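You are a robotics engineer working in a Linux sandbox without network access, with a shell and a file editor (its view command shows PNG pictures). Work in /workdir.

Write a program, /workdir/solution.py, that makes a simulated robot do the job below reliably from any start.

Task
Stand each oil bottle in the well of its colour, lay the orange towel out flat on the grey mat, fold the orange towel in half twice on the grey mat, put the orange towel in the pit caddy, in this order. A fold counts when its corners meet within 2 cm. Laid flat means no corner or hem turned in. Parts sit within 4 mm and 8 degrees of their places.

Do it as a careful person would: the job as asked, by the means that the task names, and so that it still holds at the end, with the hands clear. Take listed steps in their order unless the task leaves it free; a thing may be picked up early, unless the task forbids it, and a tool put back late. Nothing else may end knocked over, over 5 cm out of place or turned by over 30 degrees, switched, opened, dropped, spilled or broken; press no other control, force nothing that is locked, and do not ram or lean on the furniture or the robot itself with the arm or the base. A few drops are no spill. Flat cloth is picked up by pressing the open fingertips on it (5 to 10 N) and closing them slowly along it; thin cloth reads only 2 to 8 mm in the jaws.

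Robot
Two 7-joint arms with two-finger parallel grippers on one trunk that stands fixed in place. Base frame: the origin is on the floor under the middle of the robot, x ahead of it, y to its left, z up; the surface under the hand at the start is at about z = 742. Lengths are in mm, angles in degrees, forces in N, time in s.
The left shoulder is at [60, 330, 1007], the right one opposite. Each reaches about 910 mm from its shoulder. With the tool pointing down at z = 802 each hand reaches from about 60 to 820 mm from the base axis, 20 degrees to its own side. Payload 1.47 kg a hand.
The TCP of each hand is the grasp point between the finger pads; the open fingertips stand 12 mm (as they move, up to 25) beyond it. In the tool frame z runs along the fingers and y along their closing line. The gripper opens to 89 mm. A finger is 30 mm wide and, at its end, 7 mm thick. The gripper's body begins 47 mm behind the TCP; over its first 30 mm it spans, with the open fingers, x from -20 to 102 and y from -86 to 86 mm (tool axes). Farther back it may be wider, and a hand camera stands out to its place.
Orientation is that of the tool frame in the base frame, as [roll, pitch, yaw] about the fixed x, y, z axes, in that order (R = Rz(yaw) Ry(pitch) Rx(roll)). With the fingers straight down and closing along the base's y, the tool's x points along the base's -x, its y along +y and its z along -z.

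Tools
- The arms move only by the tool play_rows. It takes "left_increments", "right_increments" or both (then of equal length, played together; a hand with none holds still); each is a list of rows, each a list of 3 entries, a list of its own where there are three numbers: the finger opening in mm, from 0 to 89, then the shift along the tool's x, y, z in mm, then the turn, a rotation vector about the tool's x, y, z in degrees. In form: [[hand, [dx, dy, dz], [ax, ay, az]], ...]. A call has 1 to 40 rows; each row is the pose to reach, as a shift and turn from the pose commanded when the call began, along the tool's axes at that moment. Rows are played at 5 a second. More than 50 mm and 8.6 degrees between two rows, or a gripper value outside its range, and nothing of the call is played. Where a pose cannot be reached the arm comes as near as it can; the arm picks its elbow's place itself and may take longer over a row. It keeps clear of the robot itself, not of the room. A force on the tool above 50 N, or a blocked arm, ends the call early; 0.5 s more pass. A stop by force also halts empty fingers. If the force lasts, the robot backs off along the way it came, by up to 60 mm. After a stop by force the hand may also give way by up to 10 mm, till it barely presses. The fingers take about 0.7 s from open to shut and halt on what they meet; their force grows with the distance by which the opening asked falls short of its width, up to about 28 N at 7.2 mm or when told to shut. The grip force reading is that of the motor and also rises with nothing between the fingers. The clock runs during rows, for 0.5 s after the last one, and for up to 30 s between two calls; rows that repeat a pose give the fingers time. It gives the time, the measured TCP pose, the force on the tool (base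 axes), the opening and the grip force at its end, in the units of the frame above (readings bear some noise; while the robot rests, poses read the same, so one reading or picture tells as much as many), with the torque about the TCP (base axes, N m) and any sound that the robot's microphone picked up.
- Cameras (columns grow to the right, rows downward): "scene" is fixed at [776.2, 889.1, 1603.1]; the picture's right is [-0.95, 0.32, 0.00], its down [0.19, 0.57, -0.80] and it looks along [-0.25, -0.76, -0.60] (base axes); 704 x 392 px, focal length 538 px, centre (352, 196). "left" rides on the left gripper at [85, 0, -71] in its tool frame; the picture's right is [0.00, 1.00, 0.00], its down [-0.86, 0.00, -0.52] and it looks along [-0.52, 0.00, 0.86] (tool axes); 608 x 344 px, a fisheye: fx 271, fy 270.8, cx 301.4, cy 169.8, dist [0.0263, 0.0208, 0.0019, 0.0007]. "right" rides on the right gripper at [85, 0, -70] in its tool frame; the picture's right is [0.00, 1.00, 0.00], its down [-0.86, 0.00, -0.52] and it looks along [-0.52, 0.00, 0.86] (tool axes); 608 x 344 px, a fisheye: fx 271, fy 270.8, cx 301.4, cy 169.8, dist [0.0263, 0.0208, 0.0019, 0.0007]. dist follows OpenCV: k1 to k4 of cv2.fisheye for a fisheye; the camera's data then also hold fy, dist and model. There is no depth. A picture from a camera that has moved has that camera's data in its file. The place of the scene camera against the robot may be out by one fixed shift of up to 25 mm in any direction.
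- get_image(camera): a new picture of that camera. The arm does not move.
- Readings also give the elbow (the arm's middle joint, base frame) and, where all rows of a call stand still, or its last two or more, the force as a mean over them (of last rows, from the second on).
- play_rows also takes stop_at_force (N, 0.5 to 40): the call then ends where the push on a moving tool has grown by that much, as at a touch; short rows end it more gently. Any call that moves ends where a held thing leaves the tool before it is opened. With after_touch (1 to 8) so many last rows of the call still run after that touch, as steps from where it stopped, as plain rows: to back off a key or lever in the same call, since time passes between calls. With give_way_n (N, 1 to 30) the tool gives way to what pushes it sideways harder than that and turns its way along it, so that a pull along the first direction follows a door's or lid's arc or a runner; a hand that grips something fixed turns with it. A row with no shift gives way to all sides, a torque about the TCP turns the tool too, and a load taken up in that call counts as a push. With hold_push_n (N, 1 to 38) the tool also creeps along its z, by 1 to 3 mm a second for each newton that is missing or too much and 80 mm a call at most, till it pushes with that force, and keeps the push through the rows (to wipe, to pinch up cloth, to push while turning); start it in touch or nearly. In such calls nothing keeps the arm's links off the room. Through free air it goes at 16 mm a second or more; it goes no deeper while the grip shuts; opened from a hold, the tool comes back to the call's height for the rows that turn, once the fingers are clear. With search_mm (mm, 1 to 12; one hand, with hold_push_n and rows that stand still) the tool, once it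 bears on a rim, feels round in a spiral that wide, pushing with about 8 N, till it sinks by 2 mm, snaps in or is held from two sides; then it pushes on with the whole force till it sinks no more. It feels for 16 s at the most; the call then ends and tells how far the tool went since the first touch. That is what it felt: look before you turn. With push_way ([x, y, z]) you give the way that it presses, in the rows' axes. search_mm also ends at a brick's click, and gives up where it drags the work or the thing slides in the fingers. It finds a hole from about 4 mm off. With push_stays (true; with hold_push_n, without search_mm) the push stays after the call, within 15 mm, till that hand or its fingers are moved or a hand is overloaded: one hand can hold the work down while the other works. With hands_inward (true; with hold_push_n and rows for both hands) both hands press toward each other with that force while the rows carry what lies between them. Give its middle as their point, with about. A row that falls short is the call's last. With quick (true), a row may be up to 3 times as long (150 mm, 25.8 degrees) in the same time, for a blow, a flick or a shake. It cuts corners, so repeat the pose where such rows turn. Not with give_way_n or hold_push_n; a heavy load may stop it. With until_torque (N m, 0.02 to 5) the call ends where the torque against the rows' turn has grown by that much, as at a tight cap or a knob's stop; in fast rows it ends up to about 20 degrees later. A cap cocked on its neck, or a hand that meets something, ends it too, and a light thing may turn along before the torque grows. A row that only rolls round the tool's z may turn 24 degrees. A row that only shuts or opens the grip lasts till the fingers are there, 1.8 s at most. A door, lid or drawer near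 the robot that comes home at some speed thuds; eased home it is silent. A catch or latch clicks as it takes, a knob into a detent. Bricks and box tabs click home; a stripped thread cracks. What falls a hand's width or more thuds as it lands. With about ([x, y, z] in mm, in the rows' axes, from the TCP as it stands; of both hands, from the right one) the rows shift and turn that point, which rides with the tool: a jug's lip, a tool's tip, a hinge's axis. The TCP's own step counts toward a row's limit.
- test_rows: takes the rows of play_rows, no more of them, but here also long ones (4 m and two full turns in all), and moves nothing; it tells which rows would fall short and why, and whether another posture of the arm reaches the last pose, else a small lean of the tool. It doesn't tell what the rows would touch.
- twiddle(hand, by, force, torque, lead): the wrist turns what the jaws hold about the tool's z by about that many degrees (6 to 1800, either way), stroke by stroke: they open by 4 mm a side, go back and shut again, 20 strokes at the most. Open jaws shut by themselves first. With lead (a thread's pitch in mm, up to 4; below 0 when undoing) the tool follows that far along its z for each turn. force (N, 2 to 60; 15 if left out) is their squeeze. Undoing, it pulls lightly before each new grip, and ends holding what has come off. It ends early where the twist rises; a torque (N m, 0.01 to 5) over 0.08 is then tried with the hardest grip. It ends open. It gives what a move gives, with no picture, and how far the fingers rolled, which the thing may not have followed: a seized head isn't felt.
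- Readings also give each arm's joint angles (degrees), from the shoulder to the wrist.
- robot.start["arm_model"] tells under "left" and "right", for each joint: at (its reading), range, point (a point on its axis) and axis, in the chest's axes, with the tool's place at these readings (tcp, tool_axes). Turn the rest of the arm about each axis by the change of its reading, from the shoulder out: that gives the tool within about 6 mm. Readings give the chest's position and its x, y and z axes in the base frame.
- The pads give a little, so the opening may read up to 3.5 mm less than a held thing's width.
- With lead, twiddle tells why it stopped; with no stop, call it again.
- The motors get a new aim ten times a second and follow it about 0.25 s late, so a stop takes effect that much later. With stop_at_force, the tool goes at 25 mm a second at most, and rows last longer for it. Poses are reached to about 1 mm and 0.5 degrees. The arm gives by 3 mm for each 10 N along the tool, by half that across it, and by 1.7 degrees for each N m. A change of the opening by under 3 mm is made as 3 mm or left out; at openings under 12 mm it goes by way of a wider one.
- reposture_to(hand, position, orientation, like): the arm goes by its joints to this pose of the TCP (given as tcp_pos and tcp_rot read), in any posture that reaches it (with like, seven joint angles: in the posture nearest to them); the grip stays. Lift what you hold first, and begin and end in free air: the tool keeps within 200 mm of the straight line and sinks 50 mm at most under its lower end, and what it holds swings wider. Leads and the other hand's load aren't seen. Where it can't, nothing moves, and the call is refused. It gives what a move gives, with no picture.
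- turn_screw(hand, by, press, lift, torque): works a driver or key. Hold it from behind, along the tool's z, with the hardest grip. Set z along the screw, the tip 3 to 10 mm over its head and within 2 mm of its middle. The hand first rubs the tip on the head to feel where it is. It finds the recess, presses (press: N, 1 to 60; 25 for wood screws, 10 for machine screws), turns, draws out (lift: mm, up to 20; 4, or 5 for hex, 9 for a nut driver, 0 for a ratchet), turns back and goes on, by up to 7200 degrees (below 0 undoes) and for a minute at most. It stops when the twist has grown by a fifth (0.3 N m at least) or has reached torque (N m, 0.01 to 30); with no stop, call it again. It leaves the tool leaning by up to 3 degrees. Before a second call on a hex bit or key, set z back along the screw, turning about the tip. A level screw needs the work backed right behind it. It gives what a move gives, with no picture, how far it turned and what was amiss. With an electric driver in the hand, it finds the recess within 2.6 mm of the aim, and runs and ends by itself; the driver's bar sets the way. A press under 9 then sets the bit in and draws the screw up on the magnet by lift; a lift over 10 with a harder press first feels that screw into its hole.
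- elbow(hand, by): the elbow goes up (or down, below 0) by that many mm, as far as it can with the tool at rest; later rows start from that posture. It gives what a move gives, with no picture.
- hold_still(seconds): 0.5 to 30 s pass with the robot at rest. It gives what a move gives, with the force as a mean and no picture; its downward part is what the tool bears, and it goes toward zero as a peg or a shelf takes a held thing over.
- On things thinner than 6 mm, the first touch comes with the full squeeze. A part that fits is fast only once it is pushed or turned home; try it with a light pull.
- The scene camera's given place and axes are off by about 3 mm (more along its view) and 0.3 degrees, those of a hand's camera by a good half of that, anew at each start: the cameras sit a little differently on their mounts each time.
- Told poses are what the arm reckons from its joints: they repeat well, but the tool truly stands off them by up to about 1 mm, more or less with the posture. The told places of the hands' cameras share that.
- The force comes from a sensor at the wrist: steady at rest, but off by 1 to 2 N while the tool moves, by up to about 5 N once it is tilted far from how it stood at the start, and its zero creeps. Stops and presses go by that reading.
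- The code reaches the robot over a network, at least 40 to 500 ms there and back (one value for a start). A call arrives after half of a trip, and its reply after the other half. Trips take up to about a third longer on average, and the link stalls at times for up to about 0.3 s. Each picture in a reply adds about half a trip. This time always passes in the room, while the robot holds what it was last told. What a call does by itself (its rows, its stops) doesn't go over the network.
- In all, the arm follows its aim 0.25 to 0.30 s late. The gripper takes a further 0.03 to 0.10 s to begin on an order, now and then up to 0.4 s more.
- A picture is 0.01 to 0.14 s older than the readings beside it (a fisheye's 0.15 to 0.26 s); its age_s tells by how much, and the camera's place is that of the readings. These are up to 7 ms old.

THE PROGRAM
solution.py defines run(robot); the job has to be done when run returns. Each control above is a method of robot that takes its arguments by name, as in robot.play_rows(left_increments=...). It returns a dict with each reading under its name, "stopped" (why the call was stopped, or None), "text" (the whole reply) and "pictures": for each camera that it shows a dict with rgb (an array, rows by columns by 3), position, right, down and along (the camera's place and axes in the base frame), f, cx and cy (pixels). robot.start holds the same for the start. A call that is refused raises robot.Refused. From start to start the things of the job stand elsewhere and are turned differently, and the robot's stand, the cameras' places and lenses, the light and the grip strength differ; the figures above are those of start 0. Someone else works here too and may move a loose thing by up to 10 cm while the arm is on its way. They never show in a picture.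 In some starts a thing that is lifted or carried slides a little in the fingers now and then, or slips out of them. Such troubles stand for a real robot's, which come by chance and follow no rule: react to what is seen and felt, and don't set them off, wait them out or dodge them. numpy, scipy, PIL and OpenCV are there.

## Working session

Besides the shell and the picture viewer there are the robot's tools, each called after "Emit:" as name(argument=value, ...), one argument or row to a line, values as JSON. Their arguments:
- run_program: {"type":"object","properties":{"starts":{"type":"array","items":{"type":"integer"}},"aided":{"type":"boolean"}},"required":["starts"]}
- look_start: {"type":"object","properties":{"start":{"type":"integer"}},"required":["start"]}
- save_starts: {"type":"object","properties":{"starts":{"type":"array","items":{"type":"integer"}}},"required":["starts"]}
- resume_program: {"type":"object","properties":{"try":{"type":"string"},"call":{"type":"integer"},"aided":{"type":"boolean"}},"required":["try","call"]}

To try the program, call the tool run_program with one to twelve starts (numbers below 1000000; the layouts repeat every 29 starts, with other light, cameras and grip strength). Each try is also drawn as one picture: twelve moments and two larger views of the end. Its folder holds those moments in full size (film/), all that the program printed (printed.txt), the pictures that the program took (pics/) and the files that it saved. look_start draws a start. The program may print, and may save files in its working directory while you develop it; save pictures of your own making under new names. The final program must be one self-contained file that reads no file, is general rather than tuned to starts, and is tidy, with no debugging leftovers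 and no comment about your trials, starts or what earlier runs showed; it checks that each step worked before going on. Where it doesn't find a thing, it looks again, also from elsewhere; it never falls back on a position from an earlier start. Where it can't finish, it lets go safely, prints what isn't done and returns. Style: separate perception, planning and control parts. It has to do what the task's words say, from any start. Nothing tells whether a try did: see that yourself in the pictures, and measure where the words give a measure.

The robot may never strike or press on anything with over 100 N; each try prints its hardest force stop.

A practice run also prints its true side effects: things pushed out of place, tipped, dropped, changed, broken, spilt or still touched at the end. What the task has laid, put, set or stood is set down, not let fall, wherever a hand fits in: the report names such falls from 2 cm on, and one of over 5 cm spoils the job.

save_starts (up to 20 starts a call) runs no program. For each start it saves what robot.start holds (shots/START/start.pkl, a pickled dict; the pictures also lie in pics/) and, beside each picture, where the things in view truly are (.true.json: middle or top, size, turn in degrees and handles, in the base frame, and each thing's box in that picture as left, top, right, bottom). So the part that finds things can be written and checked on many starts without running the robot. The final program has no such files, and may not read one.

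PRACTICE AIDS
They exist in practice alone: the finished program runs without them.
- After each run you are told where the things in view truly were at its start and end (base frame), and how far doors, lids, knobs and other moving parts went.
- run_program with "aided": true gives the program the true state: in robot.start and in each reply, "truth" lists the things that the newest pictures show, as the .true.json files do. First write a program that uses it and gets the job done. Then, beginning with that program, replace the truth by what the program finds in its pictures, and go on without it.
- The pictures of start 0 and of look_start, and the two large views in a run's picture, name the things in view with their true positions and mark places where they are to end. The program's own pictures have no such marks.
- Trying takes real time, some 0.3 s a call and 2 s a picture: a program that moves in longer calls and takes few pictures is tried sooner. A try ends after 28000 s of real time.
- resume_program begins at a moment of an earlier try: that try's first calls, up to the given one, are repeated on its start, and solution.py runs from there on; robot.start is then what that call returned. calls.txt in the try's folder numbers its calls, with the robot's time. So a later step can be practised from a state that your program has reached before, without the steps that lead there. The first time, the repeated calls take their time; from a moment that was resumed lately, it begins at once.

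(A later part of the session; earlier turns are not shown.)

```bash
cd /workdir; cat src/c_plan2.py src/c_plan3.py
```

```text
# ---------------------------------------------------------------------------- clearances

Room = namedtuple("Room", "caddy mat")


def balls(hand, pose):
    """Centres and radii of balls that cover a hand, its wrist and its forearm."""
    finger = pose.grip / 2 + 2.0
    shape = np.array([[0, -finger, 5, 16], [0, finger, 5, 16], [0, -finger - 6, -28, 20],
                      [0, finger + 6, -28, 20], [0, -62, -66, 25], [0, 62, -66, 25],
                      [0, 0, -72, 32], [45, 0, -72, 27], [82, 0, -72, 26], [0, 0, -135, 50],
                      [0, 0, -190, 50], [0, 0, -WRIST_TO_TCP, 60]], float)
    centres = pose.pos + rotation(pose).apply(shape[:, :3])
    back = [*-way(bearing(hand, centres[-1])), 0.35]
    forearm = centres[-1] + np.outer([76, 150, 225, 300], back)
    return np.vstack([centres, forearm]), np.append(shape[:, 3], [62.0] * 4)


def gap_between(poses):
    """The clearance between the two arms."""
    (a, a_radii), (b, b_radii) = (balls(hand, poses[hand]) for hand in HANDS)
    return float((np.linalg.norm(a[:, None] - b, axis=2) - a_radii[:, None] - b_radii).min())


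def gap_to_room(caddy, hand, pose):
    """The clearance from an arm to the caddy and its bottles, and from all but the fingers to the table."""
    centres, radii = balls(hand, pose)
    offsets = (centres[:, :2] - caddy.middle) @ np.transpose([caddy.inward, caddy.row])
    to_walls = np.abs(offsets - [WELLS_TO_MIDDLE, 0.0]) - np.array(CADDY_SIZE) / 2
    to_bottles = np.abs(offsets) - [BOTTLE_RADIUS, 2 * WELL_PITCH + BOTTLE_RADIUS]
    gaps = [np.linalg.norm(np.column_stack([level, centres[:, 2] - top]).clip(0), axis=1) - radii
            for level, top in ((to_walls, RIM + 4.0), (to_bottles, FLOOR + BOTTLE_HEIGHT))]
    return float(min(np.min(gaps), (centres[:, 2] - radii)[4:].min() - TABLE))


def least_gap(start, legs):
    """The least clearance between the arms on their way through poses."""
    poses, gaps = dict(start), []
    for leg in legs:
        gaps += [gap_between({h: blend(h, poses[h], leg.get(h, poses[h]), share) for h in HANDS})
                 for share in np.linspace(0.125, 1.0, 8)]
        poses.update(leg)
    return min(gaps)


def plan_travel(now, goals):
    """Legs that take the hands to their goals through free air without meeting each other."""
    ends = {**now, **goals}
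    singly = [[{hand: goals[hand]} for hand in order if hand in goals] for order in (HANDS, HANDS[::-1])]
    aside = [[{a: rest_pose(a)}, {b: ends[b]}] + ([{a: goals[a]}] if a in goals else [])
             for a, b in (HANDS, HANDS[::-1]) if b in goals]
    apart = [[{hand: rest_pose(hand) for hand in HANDS}, goals]]
    options = [[goals]] + singly + aside + apart
    wanted = min(40.0, gap_between(now) - 1.0, gap_between(ends) - 1.0 if len(goals) == 2 else 40.0)
    return max(options, key=lambda legs: min(least_gap(now, legs), wanted))


def awkwardness(room, hand, pose):
    """The cost of a pose; over 10 where the arm can't take it or would come near something.

    The farther the robot stands from the table, the less room its elbows have behind it.
    """
    too_near = max(225.0, -room.mat.depth(np.zeros(2)) - 60.0) - norm(wrist_of(hand, pose)[0][:2])
    return (norm(pose.lean) / 25.0 + (abs(roll(hand, pose)) / 150.0) ** 4
            + max(abs(roll(hand, pose)) - 145.0, 0.0) + max(too_near, 0.0) + max(too_near / 60.0 + 1.0, 0.0)
            + max(stretch(hand, pose) - FULL_STRETCH, 0.0)
            + 2.0 * max(12.0 - gap_to_room(room.caddy, hand, pose), 0.0)
            + 2.0 * max(RIGHT_LIMIT + 16.0 - room.mat.side(balls(hand, pose)[0][:2, :2]).min(), 0.0))


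# --------------------------------------------------------------------- spreading the towel

Pinch = namedtuple("Pinch", "pose slide")
Pinch.__doc__ = "The open hand on the cloth, and the way that it slides while it shuts."


Hold = namedtuple("Hold", "places span stale")
Hold.__doc__ = "Where the hands let go, how far apart, and for how many rounds the towel has opened no more."


class Pair(namedtuple("Pair", "yaws span out slant")):
    """Two hands whose fingertips hold the towel `span` apart, across the heading `out`.

    `yaws` gives the yaw of each against that heading; they lean toward each other by `slant`.
    """

    def at(self, middle, z):
        left = left_of(way(self.out))
        return {hand: within_reach(hand, pose_at(middle + side * self.span / 2 * left, z,
                                                 self.out + self.yaws[hand], 0.0, -side * self.slant * left))
                for hand, side in zip(HANDS, (1.0, -1.0))}


def pair_of(poses, slant=0.0):
    across = (fingertip(poses["left"]) - fingertip(poses["right"]))[:2]
    out = heading(across) - 90.0
    return Pair({hand: wrap(pose.yaw - out) for hand, pose in poses.items()}, norm(across), out, slant)


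def middle_of(poses):
    return np.mean([fingertip(pose)[:2] for pose in poses.values()], axis=0)


def pinch_at(hand, xy, yaw, opening, slide=(0.0, 0.0), pitch=0.0):
    """A pinch with both fingertips on the table: for reach, it may only tip about its closing line."""
    outward = np.sign(way(yaw) @ way(bearing(hand, xy)))
    for extra in range(0, 31, 2):
        tilt = np.clip(pitch + outward * extra, -30.0, 30.0)
        pose = by_fingertip(pose_at(xy + np.clip(0.6 * tilt, -7.0, 7.0) * way(yaw), TABLE, yaw,
                                    opening, tilt * way(yaw)))
        if stretch(hand, pose) < EASY_STRETCH:
            break
    return Pinch(pose, np.array(slide, float))


def approach(pinches):
    """The poses from which the hands come down on the cloth."""
    return {hand: drawn_in(hand, shifted(pinch.pose, z=150.0)) for hand, pinch in pinches.items()}


def clear_side(room, front, length, width):
    """How far to the left of the mat's middle the towel can lie, clear of the caddy."""
    wells = np.array([room.caddy.well(colour) for colour in room.caddy.order])
    for side in np.arange(200.0 - width / 2, width / 2 - 240.0, -5.0):
        hem = np.linspace(*(room.mat.place(front + depth, side + width / 2) for depth in (0.0, length)), 20)
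        if (min(room.caddy.distance(xy) for xy in hem) > 30.0
                and np.linalg.norm(hem[:14, None] - wells, axis=2).min() > 90.0):
            break
    return float(side)


def plan_lift(mat, poses, slant):
    """Legs that lift the towel with both hands and bring it over the front of the mat."""
    middle, front = middle_of(poses), mat.place(110.0, 0.0)
    raised = {hand: drawn_in(hand, shifted(pose, z=170.0)._replace(grip=0.0)) for hand, pose in poses.items()}
    square = pair_of(poses, slant)._replace(out=heading(mat.out))
    return [raised, square.at((middle + front) / 2, CARRY), square.at(front, CARRY)]


def can_lift(mat, pinches, slant):
    """Whether both hands can pinch, lift and lay without meeting or winding a wrist round."""
    poses = {hand: pinch.pose for hand, pinch in pinches.items()}
    if gap_between(poses) < 18.0:
        return False
    legs = [poses] + plan_lift(mat, poses, slant)
    legs.append(pair_of(legs[-1], slant).at(mat.place(300.0, -40.0), TABLE + 30.0))
    rolls = np.array([[roll(hand, leg[hand]) for hand in HANDS] for leg in legs])
    return (np.abs(rolls).max() < 148.0 and np.abs(np.diff(rolls, axis=0)).max() < 150.0
            and least_gap(approach(pinches), legs) > 18.0)


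def straddles(room, hand, tip, inset):
    """Ways in which a hand can take a tip of the towel between its fingers, with their costs."""
    xy, opening = tip.xy + inset * tip.inward, 38.0 + inset
    for _ in range(12):
        fingers = xy + np.outer([-0.5, 0.5], opening * left_of(tip.inward))
        if room.mat.depth(fingers).min() < -12.0 or room.mat.side(fingers).min() < RIGHT_LIMIT + 20.0:
            xy, opening = xy + 3.0 * tip.inward, min(opening + 5.0, 86.0)
    moved = norm(xy - tip.xy) - inset
    options = [(abs(skew) / 50.0, pinch_at(hand, xy, heading(tip.inward) + turn + skew, opening, pitch=pitch))
               for turn, skew, pitch in product((0.0, 180.0), (0.0, 30.0, -30.0), (0.0, 20.0, -20.0))]
    return [(cost + moved / 20.0 + awkwardness(room, hand, pinch.pose), pinch) for cost, pinch in options]


def hem_pinches(room, hand, tip, along):
    """Ways in which a hand can gather a square corner along one of its hems, with their costs."""
    inward = left_of(along) * np.sign(left_of(along) @ tip.inward)
    xy = tip.xy + 11.0 * inward + 19.0 * along
    if not (85.0 < tip.angle < 118.0 and 0.5 < along @ tip.inward < 0.87 and room.mat.depth(tip.xy) > -12.0):
        return []
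    options = [pinch_at(hand, xy, heading(inward) + turn, 42.0, 16.0 * along, pitch)
               for turn, pitch in product((0.0, 180.0), (0.0, 13.0, -13.0, 24.0, -24.0))]
    return [(awkwardness(room, hand, pinch.pose), pinch) for pinch in options]


def doubt(tip):
    """True corners are mostly sharp, and the stripe runs far from them."""
    return max(tip.angle - 108.0, 0.0) / 8.0 + 2.0 * np.clip((60.0 - tip.to_stripe) / 30.0, 0.0, 1.0)


def promise(edge, lengthwise):
    """What holding an edge by its ends is worth: a short hem most, part of a long hem least."""
    straight = np.clip((0.25 - edge.bulge / edge.length) / 0.15, 0.0, 1.0)
    worth = (1.5 * straight * (edge.length < 395.0) - max(220.0 - edge.length, 0.0) / 30.0
             + min(edge.length, 300.0) / 200.0 - 2.0 * lengthwise * (edge.length < 330.0))
    if edge.stripe_off is not None and edge.length < 290.0:
        worth += 3.0 * (np.clip((80.0 - abs(edge.stripe_off)) / 35.0, 0.0, 1.0) * (0.5 + 0.5 * straight)
                        * np.clip((50.0 - edge.stripe_slant) / 20.0, 0.0, 1.0))
    return worth


def repetition(last, left, right):
    """The cost of taking the towel once more in the way that has just led nowhere."""
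    if last is None:
        return 0.0
    again = sum(np.linalg.norm(last.places - tip.xy, axis=1).min() < 75.0 for tip in (left, right))
    return 5.0 * (last.span > WIDE_HOLD and norm(left.xy - right.xy) > WIDE_HOLD) + 2.5 * last.stale * (again == 2)


def plan_tips(room, cloth, inset, last):
    """Pinches for both hands on the two most promising tips that they can take together."""
    tips, plans = cloth.tips(), []
    known = {(hand, tip.index): straddles(room, hand, tip, inset) for hand in HANDS for tip in tips}
    for left, right in permutations(tips, 2):
        across = left.xy - right.xy
        if norm(across) < 125.0 or unit(across) @ room.mat.left < -0.35:
            continue
        options = [[(cost + 0.8, pinch) for cost, pinch in known[hand, tip.index]]
                   + hem_pinches(room, hand, tip, along)
                   for hand, tip, along in (("left", left, -unit(across)), ("right", right, unit(across)))]
        base = (doubt(left) + doubt(right) + repetition(last, left, right)
                - promise(cloth.edge(left, right), cloth.lengthwise(left.xy, right.xy)))
        base += 0.7 * (left_of(across) @ (left.inward + right.inward) > 0.0)
        plans += [(base + 0.4 * (cost + more), {"left": a, "right": b})
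                  for (cost, a), (more, b) in product(*options) if max(cost, more) < 6.0]
    for cost, plan in sorted(plans, key=lambda entry: entry[0])[:3000]:
        if can_lift(room.mat, plan, TRAIL_SLANT):
            dbg('tips',[(r1(t.xy),round(t.angle)) for t in tips],round(cost,1))
            return plan
    return None


def plan_tip(room, cloth, inset):
    """A pinch for one hand on the likeliest corner."""
    options = [(doubt(tip) + cost + (hand == "left"), {hand: pinch}) for tip in cloth.tips() for hand in HANDS
               for cost, pinch in straddles(room, hand, tip, inset)]
    options += [(6.0 + awkwardness(room, hand, pinch.pose), {hand: pinch}) for hand in HANDS
                for pinch in (pinch_at(hand, cloth.middle, yaw, 60.0) for yaw in range(0, 360, 45))]
    return min(options, key=lambda entry: entry[0])[1]


def plan_hem(room, cloth):
    """Pinches on the corners of a short hem that lies flat and doesn't face away from the robot."""
    for left, right in permutations(cloth.tips(), 2):
        edge, across = cloth.edge(left, right), unit(left.xy - right.xy)
        if (edge.stripe_off is None or not 222.0 < edge.length < 270.0 or edge.bulge > 12.0
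                or abs(edge.stripe_off) > 28.0 or edge.stripe_slant > 8.0 or across @ room.mat.left < -0.3
                or left_of(across) @ left.inward > 0.0):
            continue
        options = hem_pinches(room, "left", left, -across), hem_pinches(room, "right", right, across)
        plans = [(cost + more, {"left": a, "right": b}) for (cost, a), (more, b) in product(*options)]
        for cost, plan in sorted(plans, key=lambda entry: entry[0]):
            if cost < 6.0 and can_lift(room.mat, plan, 0.0):
                return plan
    return None


def plan_trail(room, pair):
    """Legs that draw the hanging towel away from the robot, so that its free end trails.

    A wide hold is laid askew, which turns one of the short hems toward the robot.
    """
    mat, low, options = room.mat, TABLE + 25.0, []
    hang = min(TOWEL_LENGTH * TOWEL_WIDTH / (pair.span + 45.0), TOWEL_LENGTH) - 15.0
    skew = TRAIL_SKEW if pair.span > WIDE_HOLD else 0.0
    for less, depth, side in product((0.0, 30.0, 60.0), (310.0, 285.0, 260.0), range(30, -101, -15)):
        laying = pair._replace(span=min(pair.span, 370.0) - less * (skew > 0.0), out=heading(mat.out) + skew)
        poses = laying.at(mat.place(depth, side), low)
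        left, right = (fingertip(poses[hand])[:2] for hand in HANDS)
        faults = [-215.0 - mat.side(right), 55.0 - room.caddy.distance(left), norm(poses["left"].lean) - 42.0,
                  18.0 - gap_between(poses)]
        faults += [10.0 - gap_to_room(room.caddy, hand, pose._replace(grip=60.0)) for hand, pose in poses.items()]
        options.append((max(0.0, *faults), len(options), laying, depth, side))
        if not options[-1][0]:
            break
    fault, _, laying, depth, side = min(options)
    first, touch = 15.0 + laying.span / 2 * np.sin(np.radians(skew)), TABLE + hang
    travel = depth - first
    half = max(touch - 0.4 * travel, low + 0.45 * (touch - low))
    stops = [(first - 25.0, CARRY), (first - 25.0, min(touch + 45.0, CARRY)), (first, touch + 10.0), (first + 0.55 * travel, half),
             (depth, max(half - 0.55 * travel, low + 10.0)), (depth, low + fault)]
    return [laying.at(mat.place(depth, side), z) for depth, z in stops]


def plan_lay(room, pair, length, width):
    """Legs that lay the towel flat toward the robot, and where its middle comes to lie."""
    front = FRONT if length > width else FRONT - 20.0
    side = clear_side(room, front, length, width)
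    stops = ((length + 13.0, CARRY - TABLE), (length + 13.0, length - 2.0), (length - 69.0, length - 95.0),
             (105.0, 93.0), (15.0, 19.0), (-10.0, 5.0))
    return ([pair.at(room.mat.place(front + depth, side), TABLE + z) for depth, z in stops],
            room.mat.place(front + length / 2, side))


def plan_draw(mat, hand, pose):
    """Legs in which one hand lifts the towel and draws it out along the front of the mat."""
    toward, middle = (-1.0, 45.0) if hand == "right" else (1.0, 50.0)
    stops = [(pose.pos[:2], max(pose.pos[2], TABLE + 200.0)), (mat.place(80.0, middle - 170.0 * toward), CARRY + 20.0),
             (mat.place(100.0, middle + 160.0 * toward), TABLE + 95.0), (mat.place(100.0, middle + 170.0 * toward), TABLE + 25.0)]
    wrist = np.clip(roll(hand, pose), -120.0, 120.0)
    return [{hand: within_reach(hand, pose_at(xy, z, bearing(hand, xy) + wrist, 0.0))} for xy, z in stops]
# ----------------------------------------------------------------------- folding the towel

def lies_ready(room, cloth):
    """Whether the flat towel lies lengthwise on the mat, where the hands can fold it."""
    box = cloth.box(room.mat.out)
    return (box.depth > box.width and box.out @ room.mat.out > 0.97 and room.mat.margin(cloth.outline) > 3.0
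            and plan_halving(room, cloth) is not None)


def plan_halving(room, cloth):
    """Pinches that raise a ridge across the middle of the flat towel.

    The ridge runs a little askew, which shifts the upper layer to the left. The inner layer
    gains on the outer one in the bend of the second fold; so half of that goes to each side.
    """
    box = cloth.box(room.mat.out)
    corners = cloth.corners(box)
    across = way(heading(3.0 * unit(corners[3] - corners[2]) + left_of(box.out)) + SKEW)
    middle = corners.mean(0) + BIAS * box.out
    options = []
    for hand, side in zip(HANDS, (1.0, -1.0)):
        xy = middle + side * (cloth.reach(middle, side * across) - 22.0) * across
        pinches = (pinch_at(hand, xy, heading(across) + turn, 44.0) for turn in (0.0, 180.0))
        options.append([(awkwardness(room, hand, pinch.pose), pinch) for pinch in pinches])
    plans = [(cost + more, {"left": a, "right": b}) for (cost, a), (more, b) in product(*options)
             if max(cost, more) < 6.0 and gap_between({"left": a.pose, "right": b.pose}) > 18.0]
    return min(plans, key=lambda entry: entry[0])[1] if plans else None


def edge_pinch(xy, inward, opening, tilt, turn):
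    """A pinch on all layers of an edge: the outer finger stands on the mat beside it and
    sweeps it up against the inner one, which stands on the cloth and stays where it is."""
    slide = (opening / 2 - 4.0) * inward
    return Pinch(by_fingertip(pose_at(xy + slide, TABLE, heading(inward) + turn, opening, tilt * inward)), slide)


def plan_turnover(corner, out):
    """The right hand's pinch on the doubled towel's right edge, which ends at `corner`, and its
    arc to the left edge. The arc comes down steeply, so that no drooping corner is dragged under."""
    over = left_of(out)
    start = corner - 95.0 * out
    pinch = edge_pinch(start, over, 44.0, 12.0, -90.0)
    radius = TURNOVER / 2 - 2 * norm(pinch.slide)
    arc = ((-0.85 * radius, 0.55 * radius, 9.0), (-0.5 * radius, 0.95 * radius, 2.0),
           (0.0, 1.1 * radius + 8.0, -5.0), (0.55 * radius, 0.95 * radius + 14.0, -12.0),
           (0.92 * radius, 0.6 * radius + 20.0, -19.0), (radius + 6.0, 55.0, -22.0),
           (radius + 3.0, 38.0, -22.0), (radius, 26.0, -22.0))
    return pinch, [{"right": by_fingertip(pose_at(start + (TURNOVER / 2 + along) * over, TABLE + z,
                                                  pinch.pose.yaw, 0.0, lean * over))} for along, z, lean in arc]


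def corner_pinch(room, corner, out):
    """The left hand's pinch on the packet's far left corner, where the towel's four corners lie."""
    pinches = (edge_pinch(corner, way(heading(out) - 135.0), 52.0, 14.0, turn) for turn in (90.0, -90.0))
    turn = heading(room.caddy.inward) - heading(out)

    def cost(pinch):
        stowed = pose_at(room.caddy.tray + 60.0 * room.caddy.inward, TABLE, pinch.pose.yaw + turn, 0.0)
        return awkwardness(room, "left", pinch.pose) + max(abs(roll("left", stowed)) - 125.0, 0.0) / 3.0

    return min(pinches, key=cost)


def packet_side(room):
    """Where to lay the doubled towel, so that the hands have room to fold it again and to pick it up."""
    mat, far = room.mat, FRONT + PACKET[0]

    def cost(side):
        pinch, legs = plan_turnover(mat.place(far, side - TOWEL_WIDTH / 2), mat.out)
        corner = mat.place(far, side + TOWEL_WIDTH / 2 + 10.0)
        opened = shifted(legs[-1]["right"], 30.0 * mat.left)._replace(grip=50.0)
        taking = shifted(corner_pinch(room, corner, mat.out).pose, 12.0 * mat.left)
        return (awkwardness(room, "right", pinch.pose) + awkwardness(room, "right", opened)
                + awkwardness(room, "left", taking) + abs(side - 40.0) / 100.0)

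    return min(np.arange(-90.0, clear_side(room, FRONT, PACKET[0] + 30.0, TOWEL_WIDTH + 20.0) + 1.0, 5.0), key=cost)


def plan_doubling(room, poses):
    """Legs that lift the ridge till both halves hang, and legs that lay them down together."""
    pair, side = pair_of(poses), packet_side(room)
    square = pair._replace(out=heading(room.mat.out))
    stops = ((200.0, 198.0), (160.0, 153.0), (100.0, 98.0), (20.0, 25.0), (0.0, 8.0))
    legs = [square.at(room.mat.place(FRONT + 15.0 + depth, side), TABLE + z) for depth, z in stops]
    return [pair.at(middle_of(poses), TABLE + 208.0), legs[0]], legs[1:]


# ----------------------------------------------------------------------- stowing the towel

def along_diagonal(corner, out, turn, stops):
    """Legs of the left hand, which holds the packet's corner, over the diagonal that starts there."""
    inward = way(heading(out) - 135.0)
    diagonal = -unit(PACKET @ [out, left_of(out)])
    return [{"left": within_reach("left", pose_at(corner + 42.0 * inward + along * diagonal, TABLE + z,
                                                  heading(inward) + turn, 0.0, 14.0 * inward))} for along, z in stops]


def plan_raising(corner, out, turn):
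    """Legs that peel the packet off the mat by its corner, till it hangs higher than the bottles."""
    return along_diagonal(corner, out, turn, ((20.0, 75.0), (70.0, 145.0), (135.0, 260.0), (135.0, 345.0)))


def plan_lowering(caddy, turn):
    """Legs that lay the hanging packet along the tray, with the hand ending away from the bottles."""
    corner = caddy.tray + (PACKET / 2 - INSET) @ [caddy.inward, left_of(caddy.inward)]
    return along_diagonal(corner, caddy.inward, turn, ((135.0, 345.0), (145.0, 255.0), (150.0, 217.0), (120.0, 177.0),
                                                       (80.0, 118.0), (35.0, 65.0), (0.0, 28.0), (-20.0, 15.0)))
```

```bash
cd /workdir; cat src/d_ctl.py src/e_bottles.py
```

```text
# ======================================================================================
# Control
# ======================================================================================

class Arms:
    """Plays poses on the robot and keeps its latest readings."""

    def __init__(self, robot):
        self.robot = robot
        self.reading = robot.start
        self.grip = {hand: 0.0 if robot.start[hand + "_grasp_force"] > 10 else self.width(hand)
                     for hand in HANDS}

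    def turn(self, hand):
        return Rotation.from_euler("xyz", self.reading[hand + "_tcp_rot"], degrees=True)

    def pose(self, hand):
        return pose_from(self.reading[hand + "_tcp_pos"], self.turn(hand), self.grip[hand])

    def width(self, hand):
        return float(self.reading[hand + "_gripper_width"])

    def force(self, hand):
        return np.array(self.reading[hand + "_force"], float)

    def play(self, rows, **options):
        """One call: `rows` holds, for each row, the poses by hand. True if it ran to its end."""
        for hand in rows[0]:
            back, start = self.turn(hand).inv(), self.pose(hand).pos
            options[hand + "_increments"] = [
                [float(np.clip(row[hand].grip, 0.0, OPEN)),
                 back.apply(row[hand].pos - start).tolist(),
                 (back * rotation(row[hand])).as_rotvec(degrees=True).tolist()] for row in rows]
        self.reading = self.robot.play_rows(**options)
        self.grip.update({hand: pose.grip for hand, pose in rows[-1].items()})
        return not self.reading["stopped"]

    def move(self, goals, step=45.0, least=1, rest=0, **options):
        """Takes hands through poses, in step with each other. True if nothing stopped them.

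        `goals` gives a pose or a list of poses by hand, `step` the longest row, `least` the
        fewest rows from one pose to the next, and `rest` the rows of standing still at the end.
        """
        goals = {hand: [goal] if isinstance(goal, Pose) else list(goal)
                 for hand, goal in goals.items()}
        legs = [{hand: poses[min(i, len(poses) - 1)] for hand, poses in goals.items()}
                for i in range(max(map(len, goals.values())))]
        for _ in range(8):
            start, rows, leg_of_row = {hand: self.pose(hand) for hand in goals}, [], []
            for number, leg in enumerate(legs):
                count = max(least, *(rows_needed(h, start[h], leg[h], step) for h in leg))
                rows += [{h: blend(h, start[h], leg[h], k / count) for h in leg}
                         for k in range(1, count + 1)]
                leg_of_row += [number] * count
                start = leg
            if len(rows) <= 40:
                return self.play((rows + rows[-1:] * rest)[:40], **options)
            if not self.play(rows[:40], **options):
                break
            legs = legs[leg_of_row[40]:]
        return False

    def travel(self, goals, rest=0):
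        """Takes hands to poses through free air, each keeping out of the other's way."""
        legs = plan_travel({hand: self.pose(hand) for hand in HANDS}, goals)
        return all([self.move(leg, rest=rest if leg is legs[-1] else 0) for leg in legs])

    def shift(self, hands, xy=(0.0, 0.0), z=0.0, **options):
        return self.move({hand: shifted(self.pose(hand), xy, z) for hand in hands}, **options)

    def set_grip(self, hands, grip, least=1, **options):
        return self.move({hand: self.pose(hand)._replace(grip=grip) for hand in hands},
                         least=least, **options)

    def wait(self, seconds):
        self.reading = self.robot.hold_still(seconds=seconds)

    def unwind(self, hand, pose):
        """Goes to a pose by the joints, ending with the elbow up and the wrist unwound."""
        side = -1.0 if hand == "left" else 1.0
        like = [side * bearing(hand, pose.pos), 10, 0, 100, 0, 80, -side * roll(hand, pose)]
        try:
            self.reading = self.robot.reposture_to(
                hand=hand, position=pose.pos.tolist(), like=like,
                orientation=rotation(pose).as_euler("xyz", degrees=True).tolist())
        except self.robot.Refused:
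            self.move({hand: pose})

    def straighten(self, hand):
        """Unwinds an arm, in free air, whose elbow has wandered aside or whose joints have turned over."""
        pose = self.pose(hand)
        elbow = (self.reading[hand + "_elbow"] - SHOULDER[hand])[:2]
        aside = elbow @ left_of(unit(wrist_of(hand, pose)[0][:2]))
        if abs(aside) > 30.0 or abs(self.reading[hand + "_joint angles"][2]) > 60.0:
            self.unwind(hand, pose)

    def picture(self, hand):
        picture = dict(self.robot.get_image(camera=hand)["pictures"][hand])
        for key in ("position", "right", "down", "along"):
            picture[key] = np.array(picture[key], float)
        picture["rgb"] = np.ascontiguousarray(picture["rgb"], np.uint8)
        picture["covered"] = gripper_mask(picture, self.pose(hand)._replace(grip=self.width(hand)))
        return picture

    def look(self, hand, pose):
        """Goes to a pose, lets the picture catch up, and takes it."""
        self.travel({hand: pose}, rest=2)
        return self.picture(hand)


# ======================================================================================
# The job
# ======================================================================================

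class GiveUp(Exception):
    """A step can't be finished."""


class Bottles:
    """Finds the caddy and stands the bottles in its wells."""

    SWEEP = ((600.0, 120.0), (740.0, 60.0), (580.0, -80.0), (660.0, 290.0), (450.0, 120.0))
    OPENING = 46.0

    def __init__(self, arms):
        self.arms = arms
        self.caddy = None
        self.standing = {}

    def read(self, picture, middle, held=None):
        """Updates the caddy and the bottles from a picture; also returns the rings in it."""
        rings = find_rings(picture, middle, 320.0)
        standing = find_standing(picture, middle, 320.0)
        standing.pop(held, None)
        if self.caddy:
            caddy = refit_caddy(self.caddy, rings, standing)
        else:
            row = find_row(rings)
            caddy = row and read_caddy(picture, row)
        if caddy:
            self.caddy, self.standing = caddy, standing
        return bool(caddy), rings

    def survey(self, held=None):
        """Looks for the caddy where it was, then all over the table, and then at it closely."""
        def view(xy, height, turn=0.0):
            pose = view_pose("left", xy, height, bearing("left", xy) + turn)
            pose = pose._replace(grip=self.arms.grip["left"] if held else OPEN)
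            return self.read(self.arms.look("left", pose), xy, held)

        def closely(turn=0.0):
            return view(self.caddy.tray - 70.0 * self.caddy.inward, 300.0, turn)[0]

        if self.caddy and closely():
            return
        for xy in self.SWEEP:
            found, rings = view(xy, 430.0)
            named = [ring.xy for ring in rings if ring.colour]
            for turn in (0.0, 50.0, -50.0):
                if not found and len(named) >= 2:
                    found = view(np.median(named, axis=0), 300.0, turn)[0]
            if found and (closely() or closely(50.0)):
                return
        raise GiveUp("the caddy was not found")

    def left_to_do(self):
        return [colour for colour in self.caddy.order if colour not in self.standing
                or norm(self.standing[colour] - self.caddy.well(colour)) > 6.0]

    def holds(self, hand):
        return 20.0 < self.arms.width(hand) < 31.0

    def pick(self, grasp, colour):
        """Takes an upright bottle; returns where its foot is in the tool's frame, or None."""
        arms, hand, xy = self.arms, grasp.hand, self.standing[colour]

        def over(lift, grip=self.OPENING):
            return bottle_pose(grasp, xy, grasp.pick_yaw, lift, grip)

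        picture = arms.look(hand, drawn_in(hand, over(OVER_BOTTLES)))
        seen = find_standing(picture, xy, 60.0).get(colour)
        if seen is None or norm(seen - xy) > 15.0:
            return None
        xy = self.standing[colour] = seen
        arms.move({hand: over(48.0)}, step=25.0)
        if arms.move({hand: over(0.0)}, step=5.0, stop_at_force=5.0):
            arms.set_grip([hand], 0.0, least=3)
            foot = arms.turn(hand).inv().apply([0.0, 0.0, FLOOR - arms.pose(hand).pos[2]])
            if self.holds(hand) and arms.move({hand: over(OVER_BOTTLES, 0.0)}, step=25.0):
                return foot
        self.let_go(hand)
        return None

    def let_go(self, hand):
        self.arms.set_grip([hand], self.OPENING - 4.0, least=2)
        rise = FLOOR + GRIP_HEIGHT + OVER_BOTTLES - self.arms.pose(hand).pos[2]
        self.arms.shift([hand], z=max(rise, 0.0), step=25.0)

    def find_well(self, grasp, colour):
        """Carries a bottle over its well; returns the well's exact place."""
        for _ in range(3):
            well = self.caddy.well(colour)
            pose = bottle_pose(grasp, well, grasp.place_yaw, OVER_BOTTLES, 0.0)
            picture = self.arms.look(grasp.hand, drawn_in(grasp.hand, pose))
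            if not self.holds(grasp.hand):
                break
            for ring in find_rings(picture, well, 60.0):
                if ring.colour in (colour, None) and norm(ring.xy - well) < 10.0:
                    return ring.xy
            self.survey(held=colour)
        return None

    def seat(self, grasp, colour, foot, well):
        """Lines the held bottle up with its well and lowers it in. True once it stands in it."""
        arms, hand = self.arms, grasp.hand
        across = way(grasp.place_yaw), left_of(way(grasp.place_yaw))
        seated = bottle_pose(grasp, well, grasp.place_yaw, 0.0, 0.0)
        arms.move({hand: shifted(seated, z=RIM - FLOOR + 22.0)}, step=25.0)
        if not arms.move({hand: shifted(seated, z=RIM - FLOOR + 3.0)}, step=5.0, rest=2, stop_at_force=3.0):
            arms.shift([hand], z=4.0, rest=2)
        for trial in ((0, 0), (0, 0), (-1, 0), (1, 0), (0, 1), (0, -1), (-2, 0), (2, 0)):
            for _ in range(2):
                if not self.holds(hand):
                    return False
                place = arms.pose(hand).pos + arms.turn(hand).apply(foot)
                miss = miss_of_foot(arms.picture(hand), place, well, colour)
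                if miss is None:
                    return False
                miss = miss + 1.1 * (np.array(trial) @ across)
                dbg('   miss',r1(np.array(across)@miss),trial)
                if norm(miss) < 0.5:
                    break
                arms.shift([hand], miss, rest=2)
                if norm(miss) < 2.0:
                    break
            above = arms.pose(hand)
            m0=np.array(arms.reading[hand+'_moment']); f0=arms.force(hand)
            ok=arms.shift([hand], z=-12.0, step=1.5, stop_at_force=3.0)
            if not ok:
                arms.wait(0.5); m=np.array(arms.reading[hand+'_moment'])-m0; f=arms.force(hand)-f0
                dbg('   rim F',r1(f),'M',m.round(3),'contact',r1(np.array(across)@(np.array([-m[1],m[0]])*1000/f[2])))
            else:
                arms.shift([hand], z=seated.pos[2] - 4.0 - arms.pose(hand).pos[2], step=4.0, stop_at_force=5.0)
            if arms.pose(hand).pos[2] < seated.pos[2] + 12.0:
                print(colour[0],'in',trial,round(arms.pose(hand).pos[2]-seated.pos[2],1),end='; ')
                return True
            print('rim',end=' ')
            arms.shift([hand], z=above.pos[2] - arms.pose(hand).pos[2], rest=2)
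        return False

    def put_back(self, grasp, xy):
        arms, hand = self.arms, grasp.hand
        print('put back',end=' ')
        arms.shift([hand], z=max(FLOOR + GRIP_HEIGHT + OVER_BOTTLES - arms.pose(hand).pos[2], 0.0))
        arms.move({hand: [bottle_pose(grasp, xy, grasp.pick_yaw, lift, 0.0) for lift in (OVER_BOTTLES, 30.0)]}, step=25.0)
        arms.move({hand: bottle_pose(grasp, xy, grasp.pick_yaw, -5.0, 0.0)}, step=4.0, stop_at_force=4.0)

    def stand(self, colour):
        grasp = plan_bottle(self.caddy, self.standing[colour], colour, ["left"])
        dbg(colour,grasp)
        foot = self.pick(grasp, colour)
        if foot is None:
            print('no pick',colour,end=' ')
            return False
        home = np.array([self.caddy.row, self.caddy.inward]) @ (self.standing[colour] - self.caddy.middle)
        well = self.find_well(grasp, colour)
        done = well is not None and self.seat(grasp, colour, foot, well)
        if not done and self.holds(grasp.hand):
            self.put_back(grasp, self.caddy.middle + home @ [self.caddy.row, self.caddy.inward])
        self.let_go(grasp.hand)
        return done

    def stand_all(self):
        for _ in range(6):
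            self.survey()
            colours = self.left_to_do()
            dbg('survey',self.caddy,self.standing,colours)
            if not colours:
                return
            missing=[c for c in colours if c not in self.standing]
            if missing: print('missing',missing)
            colours=[c for c in colours if c in self.standing]
            if not colours: break
            grasp = plan_bottle(self.caddy, self.caddy.tray, self.caddy.order[2], ["left"])
            for colour in colours if way(grasp.place_yaw) @ self.caddy.row > 0 else colours[::-1]:
                if not self.stand(colour):
                    break
        raise GiveUp("not every bottle stands in its well")
```

```bash
cd /workdir; cat src/e_towel.py dev/e56.py dev/hook.py dev/cap.py
```

```text
class Slipped(Exception):
    """The towel has left a hand."""


class Towel:
    """Spreads the towel on the mat, folds it twice and puts it in the caddy."""

    def __init__(self, arms, bottles):
        self.arms, self.bottles = arms, bottles
        self.mat = None
        self.cloth = None

    @property
    def room(self):
        return Room(self.bottles.caddy, self.mat)

    def find_mat(self):
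        self.arms.move({"left": rest_pose("left")})
        for xy in ((560.0, -230.0), (560.0, -80.0), (480.0, -380.0)):
            self.mat = find_mat(self.arms.look("right", view_pose("right", xy, 470.0, 0.0)), xy)
            if self.mat:
                return
        raise GiveUp("the mat was not found")

    def view(self, xy, height, z, turn=0.0):
        hand, other = HANDS if self.mat.side(xy) > 170.0 else HANDS[::-1]
        yaw = heading(self.mat.out) + (turn if hand == "right" else -turn)
        pose = view_pose(hand, xy + (0.0 if turn else 0.09 * height) * way(yaw), height, yaw)
        self.arms.travel({hand: pose, other: rest_pose(other)}, rest=2)
        cloth = find_towel(self.arms.picture(hand), xy, z)
        for hand in HANDS:
            self.arms.straighten(hand)
        return cloth

    def look(self, xy, height=480.0, z=TABLE + 4.0):
        """Finds the whole towel: near xy if it is there, else on the mat or beside it."""
        places = [xy] + [self.mat.place(*p) for p in ((200.0, 0.0), (100.0, 400.0), (150.0, 250.0))]
        for xy in places:
            cloth = self.view(xy, height, z)
            for more, turn in ((40.0, 0.0), (60.0, 90.0)):
                if cloth and not cloth.whole:
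                    cloth = self.view(cloth.middle, height + more, z, turn)
            if cloth and cloth.whole:
                self.cloth = cloth
                return cloth
            height = 480.0
        raise GiveUp("the towel was not found")

    def held(self, hand):
        return self.arms.grip[hand] == 0.0 and self.arms.width(hand) > 1.5

    def pinch(self, pinches, force=7.0):
        """Presses the open fingertips on the cloth and shuts them. True if all hands hold it."""
        arms = self.arms
        poses = {hand: pinch.pose for hand, pinch in pinches.items()}
        arms.travel({**{hand: rest_pose(hand) for hand in HANDS}, **approach(pinches)})
        arms.move({hand: shifted(pose, z=60.0) for hand, pose in poses.items()})
        for hand, pose in poses.items():
            arms.move({hand: shifted(pose, z=-12.0)}, step=5.0, stop_at_force=2.5)
        arms.move({hand: arms.pose(hand) for hand in poses}, least=5, hold_push_n=force)
        shut = {hand: shifted(arms.pose(hand), pinch.slide)._replace(grip=0.0)
                for hand, pinch in pinches.items()}
        for _ in range(4):
            if not arms.move(shut, least=9, hold_push_n=force):
                arms.grip.update({hand: arms.width(hand) for hand in shut})
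            elif max(map(arms.width, shut)) > 25.0:
                force = max(force / 2, 3.0)
                shut = {hand: shifted(arms.pose(hand), z=1.0)._replace(grip=0.0) for hand in shut}
            else:
                break
        if all(self.held(hand) and arms.width(hand) < 30.0 for hand in pinches):
            return True
        self.let_go(list(pinches))
        return False

    def carry(self, legs, step=20.0):
        """Moves the towel leg by leg, and makes sure after each that it is still held."""
        for leg in legs:
            for _ in range(3):
                arrived = self.arms.move(leg, step=step)
                if not all(self.held(hand) for hand in leg):
                    raise Slipped
                if arrived:
                    break

    def let_go(self, hands, opening=56.0):
        self.arms.set_grip(hands, opening, least=3)
        self.arms.move({hand: drawn_in(hand, shifted(self.arms.pose(hand), z=150.0)) for hand in hands}, step=25.0)

    def poses(self):
        return {hand: self.arms.pose(hand) for hand in HANDS}

    def hang(self, slant):
        """Lifts the towel to the mat's front and draws it taut; returns the pair of hands."""
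        self.carry(plan_lift(self.mat, self.poses(), slant), step=30.0)
        pair, front = pair_of(self.poses(), slant), middle_of(self.poses())
        if pair.span < 395.0:
            self.arms.move(pair._replace(span=400.0).at(front, CARRY), step=3.0, stop_at_force=2.0)
        if not all(map(self.held, HANDS)):
            raise Slipped
        return pair._replace(span=max(pair_of(self.poses()).span - 6.0, pair.span), out=heading(self.mat.out))

    def trail(self, pair):
        """Lays the hanging towel away from the robot, so that its free end comes to lie near."""
        legs = plan_trail(self.room, pair)
        self.carry(legs)
        self.let_go(HANDS)
        return (middle_of(legs[0]) + 2 * middle_of(legs[-1])) / 3

    def draw(self):
        """Lays down whatever one hand still holds, drawn out long."""
        holding = sorted(filter(self.held, HANDS), key=self.arms.width)[:1]
        free = [hand for hand in HANDS if hand not in holding]
        self.arms.set_grip(free, 56.0, least=3)
        self.arms.move({hand: drawn_in(hand, shifted(self.arms.pose(hand), z=60.0)) for hand in free})
        self.arms.travel({hand: rest_pose(hand) for hand in free})
        for hand in holding:
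            with suppress(Slipped):
                self.carry(plan_draw(self.mat, hand, self.arms.pose(hand)), step=25.0)
            self.let_go([hand])
        return self.mat.place(110.0, 20.0)

    def lay(self, pair, length, width):
        """Lays the towel that hangs by a hem flat, toward the robot."""
        legs, middle = plan_lay(self.room, pair, length, width)
        self.carry(legs[:1], step=30.0)
        self.arms.wait(1.0)
        self.carry(legs[1:])
        self.smooth_out(pair, legs[-1])
        return middle

    def smooth_out(self, pair, poses):
        """Opens the hands on the hem that they have laid, each toward its own corner."""
        wider = pair._replace(span=pair.span + 36.0).at(middle_of(poses), fingertip(poses["left"])[2])
        self.arms.move({hand: pose._replace(grip=44.0) for hand, pose in wider.items()}, least=6)
        self.let_go(HANDS, 44.0)

    def put_down(self, hem, lengthwise, beyond):
        """Lifts what both hands have pinched and lays it down in the way that suits the hold."""
        pair = self.hang(0.0 if hem else TRAIL_SLANT)
        print('H' if hem else '', round(pair.span), end='')
        if pair.span < 140.0:
            return self.draw(), pair
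        if hem and pair.span < 240.0:
            return self.lay(pair, TOWEL_LENGTH, TOWEL_WIDTH), pair
        if beyond and (215.0 if lengthwise else WIDE_HOLD) < pair.span < DIAGONAL_HOLD:
            print('W',end='')
            return self.lay(pair._replace(slant=10.0), TOWEL_WIDTH, TOWEL_LENGTH), pair
        return self.trail(pair), pair

    def spread(self, xy):
        inset, last, best, stale, hem = 18.0, None, 0.0, 0, None
        for turn in range(ROUNDS):
            cloth = self.look(xy)
            print(f'; [{DBG.n}] {cloth.spread:.2f}', end=' ')
            if cloth.is_flat() and lies_ready(self.room, cloth):
                print('FLAT'); return True
            best, stale = (cloth.spread, 0) if cloth.spread > best + 0.05 else (best, stale + 1)
            hem = None if hem and cloth.spread < 0.8 else plan_hem(self.room, cloth)
            pinches = hem or stale < 5 and plan_tips(self.room, cloth, inset, last and last._replace(stale=stale))
            if not pinches:
                pinches, best = plan_tip(self.room, cloth, inset), 0.0
            oc = np.array(true('orange towel')['own_corners'])[:, :2]
            for h, p in pinches.items():
                d = np.linalg.norm(oc - p.pose.pos[:2], axis=1); print(d.argmin() if d.min() < 50 else 'x', end='h' if norm(p.slide) else '')
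            dbg('PINCH', {h: (r1(p.pose.pos), round(p.pose.yaw), r1(p.pose.lean)) for h, p in pinches.items()})
            if not self.pinch(pinches):
                print(' missed', end='')
                xy, inset = cloth.middle, min(inset + 8.0, 42.0)
                continue
            inset = 18.0
            try:
                if len(pinches) == 1:
                    xy, last = self.draw(), None
                    continue
                left, right = (fingertip(pose)[:2] for pose in self.poses().values())
                xy, pair = self.put_down(hem, cloth.lengthwise(left, right) > 0.7,
                                         left_of(right - left) @ (cloth.middle - left) > 0.0)
                last = Hold(np.array([fingertip(pose)[:2] for pose in self.poses().values()]), pair.span, 0)
            except Slipped:
                print('SLIP', end='')
                xy, last = self.draw(), None
        print(f'{self.look(xy).spread:.2f}', self.cloth.is_flat())

    def fold_across(self):
        """Lifts the towel by the middles of its long hems and lays it down doubled."""
        pinches = plan_halving(self.room, self.cloth)
        if not self.pinch(pinches):
            raise Slipped
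        up, down = plan_doubling(self.room, self.poses())
        self.carry(up)
        self.arms.wait(1.0)
        self.carry(down, step=15.0)
        self.let_go(HANDS, 30.0)
        return middle_of(down[-1]) + TOWEL_LENGTH / 4 * self.mat.out

    def release(self, hand, aside, opening):
        """Opens the outer finger only, so that the edge which it held can fall flat, and lifts the hand."""
        self.arms.move({hand: shifted(self.arms.pose(hand), (opening / 2 - 6.0) * aside)._replace(grip=opening)},
                       least=6, rest=2)

    def fold_along(self):
        """Turns the right edge of the doubled towel over onto the left one."""
        box = self.cloth.box(self.mat.out)
        near, far = self.cloth.corners(box)[1:3]
        out = unit(far - near)
        pinch, legs = plan_turnover(far + MARGIN * left_of(out), out)
        if not self.pinch({"right": pinch}, 12.0):
            raise Slipped
        print('w%.1f' % self.arms.width('right'), end=' ')
        self.carry(legs, step=12.0)
        self.release("right", left_of(out), 50.0)
        self.arms.shift(["right"], 10.0 * left_of(out), 40.0, step=12.0)
        self.arms.shift(["right"], z=100.0)
        return box.place(0.0, box.width / 4)

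    def stow(self):
        """Takes the packet by its four corners and lays it in the tray."""
        corner, out = self.cloth.stack(self.mat.out)
        pinch = corner_pinch(self.room, corner, out)
        turn = wrap(pinch.pose.yaw - heading(pinch.slide))
        if not self.pinch({"left": pinch}, 12.0):
            raise Slipped
        print('w%.1f' % self.arms.width('left'), end=' ')
        self.carry(plan_raising(corner, out, turn), step=15.0)
        caddy = self.bottles.caddy
        self.carry(plan_lowering(caddy, turn)[:1], step=20.0)
        self.arms.wait(1.0)
        self.arms.picture("left")
        self.carry(plan_lowering(caddy, turn)[1:], step=12.0)
        self.release("left", way(heading(caddy.inward) + 45.0), 38.0)
        self.arms.shift(["left"], z=50.0, step=12.0)
        self.arms.move({"left": drawn_in("left", shifted(self.arms.pose("left"), z=100.0))})
ROUNDS=16; BIAS=1.; SKEW=-2.1; TURNOVER=238.; INSET=np.array([6.,8.]); REPEAT=3
def cs(): return np.array(true('orange towel')['own_corners'],float)
def iv(v): return '(%s)'%','.join('%d'%round(x) for x in v)
def size(T,out=None):
    box=T.cloth.box(T.mat.out if out is None else out); return f'[{DBG.n}] {box.depth:.0f}x{box.width:.0f}'
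def run(robot):
    A=Arms(robot)
    A.unwind('right',rest_pose('right')); A.unwind('left',rest_pose('left'))
    B=Bottles(A); B.stand_all(); print()
    T=Towel(A,B); T.find_mat(); xy=T.mat.place(100.,400.)
    import io,contextlib
    for k in range(REPEAT):
        buf=io.StringIO()
        with contextlib.redirect_stdout(buf): ok=T.spread(xy)
        dbg('SPREAD',buf.getvalue()); print('n%d'%buf.getvalue().count('['),end=' ')
        if not ok: print('not flat'); return
        c=cs(); o=sorted(range(4),key=lambda i:c[i,0]); a,d=sorted(o[:2],key=lambda i:-c[i,1]); b,cc=sorted(o[2:],key=lambda i:-c[i,1]); ids=[a,b,cc,d]
        def stack(out):
            c=cs()[ids]; e=(c[:,:2]-c[0,:2])@np.array([out,left_of(out)]).T; dbg('IDS',DBG.n,ids)
            return ' '.join(n+iv(v) for n,v in zip('BCD',e[1:]))+f" max {max(norm((a-b)[:2]) for a,b in combinations(c,2)):.0f}"
        try:
            T.look(T.fold_across(),330.,TABLE+6); c=cs()[ids][:,:2]; dbg('IDS',DBG.n,ids)
            print(size(T),'BA',iv(c[1]-c[0]),'CD',iv(c[2]-c[3]),end=' ')
            xy=T.fold_along(); B.survey(); T.look(xy,260.,TABLE+12); print(size(T),stack(T.mat.out),end=' | ')
            if T.cloth.box(T.mat.out).width>170: xy=T.cloth.middle; print(); continue
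            T.stow(); cad=B.caddy
            T.cloth=find_towel(A.look('left',view_pose('left',cad.tray,280.)),cad.tray,TABLE+14)
            print(size(T,cad.inward),stack(cad.inward),'A at',iv(np.array([cad.inward,left_of(cad.inward)])@(cs()[a,:2]-cad.tray)),'z',iv(cs()[ids,2]-742))
            if k==REPEAT-1: break
            p=min((pinch_at('left',cad.tray+[50,20]@np.array([cad.inward,left_of(cad.inward)]),heading(cad.inward)+t,36.) for t in (0,90,180,270)),key=lambda p:abs(roll('left',p.pose)))
            T.pinch({'left':p},4.); A.move({'left':within_reach('left',pose_at(cad.tray,1200.,p.pose.yaw,0.))},step=25.)
            xy=T.draw()
        except Slipped: print('slip'); xy=T.draw()


# ---- development hook (not part of the final program)
import pickle as _pk
class DBG: n=0; truth={}; log=open('log.txt','w')
def dbg(*a): print(*a,file=DBG.log,flush=True)
def true(name,top=False): return DBG.truth.get((name,top))
def r1(v): return np.round(np.asarray(v,float),1).tolist()
class _Robot:
    def __init__(s,r):
        s._r=r; s.start=r.start; s.Refused=r.Refused
        DBG.truth.update({(t['name'],'top' in t):t for t in r.start.get('truth') or []})
    def get_image(s,**k):
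        x=s._r.get_image(**k); s.t=x.get('truth') or []
        DBG.truth.update({(t['name'],'top' in t):t for t in s.t}); return x
    def __getattr__(s,n):
        f=getattr(s._r,n)
        def g(**k):
            x=f(**k); hs=[h for h in HANDS if h+'_increments' in k or k.get('hand')==h]
            o={a:b for a,b in k.items() if 'increments' not in a and a not in('position','orientation','like','hand')}
            dbg(f"   . {x['time']} {n[:4]}",*[f"{h[0]}{len(k.get(h+'_increments',[]))} {r1(x[h+'_tcp_pos'])} F{x[h+'_force']} w{x[h+'_gripper_width']}/{x[h+'_grasp_force']} q{np.round(x[h+'_joint angles']).astype(int).tolist()} e{np.int32(x[h+'_elbow']).tolist()}" for h in hs],o or '',(x['stopped'] or '').replace('the commanded pose','')[:150],('|'+x['text'][-400:] if 'search_mm' in k else ''),*[l for l in x['text'].splitlines() if 'sound' in l or 'thud' in l or 'short' in l])
            return x
        return g
_pic=Arms.picture
def _picture(self,hand):
    p=_pic(self,hand); DBG.n+=1
    _pk.dump({'pic':p,'truth':self.robot.t,'tool':tuple(self.pose(hand)),'hand':hand,'width':self.width(hand)},open(f'v_{DBG.n:02d}_{hand}.pkl','wb'))
    t=[t for t in self.robot.t if t['name']=='orange towel']
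    dbg(f'pic {DBG.n} {hand}',*([np.int32(t[0]['own_corners']).tolist(),t[0]['lies_open']] if t else []))
    return p
Arms.picture=_picture
_play=Arms.play
def _p(self,rows,**o):
    ok=_play(self,rows,**o)
    for h,q in rows[-1].items():
        e=self.pose(h).pos-q.pos; a=np.degrees((self.turn(h).inv()*rotation(q)).magnitude())
        if ok and not o and (norm(e)>8 or a>3): dbg('   !! off',h,r1(e),round(a,1),'stretch',round(stretch(h,q)),'roll',round(roll(h,q)))
    return ok
Arms.play=_p
_run=run
def run(robot): _run(_Robot(robot))
import sys,glob,pickle; sys.path.insert(0,'/workdir/dev')
from show import *
ims=[]
for f in sys.argv[1:]:
    d=pickle.load(open(glob.glob('/workdir/runs/'+f+'*')[0],'rb')); p=d['pic']
    c=[t for t in d['truth'] if t['name']=='pit caddy'][0]; xy=(c.get('centre') or c.get('top'))[:2]
    plan=Plan(p,xy,160.,FLOOR+CAP_HEIGHT,0.7); im=np.uint8(np.clip(plan.rgb[::-1,::-1,::-1]*400,0,255)).copy()
    for col,q in find_standing(p,xy,200.).items():
        k=(q-plan.origin)/plan.step; cv2.circle(im,(int(im.shape[1]-1-k[1]),int(im.shape[0]-1-k[0])),16,(255,255,255),1)
    ims.append(im)
mont(ims,3,'/workdir/pics/m.png',1)
```

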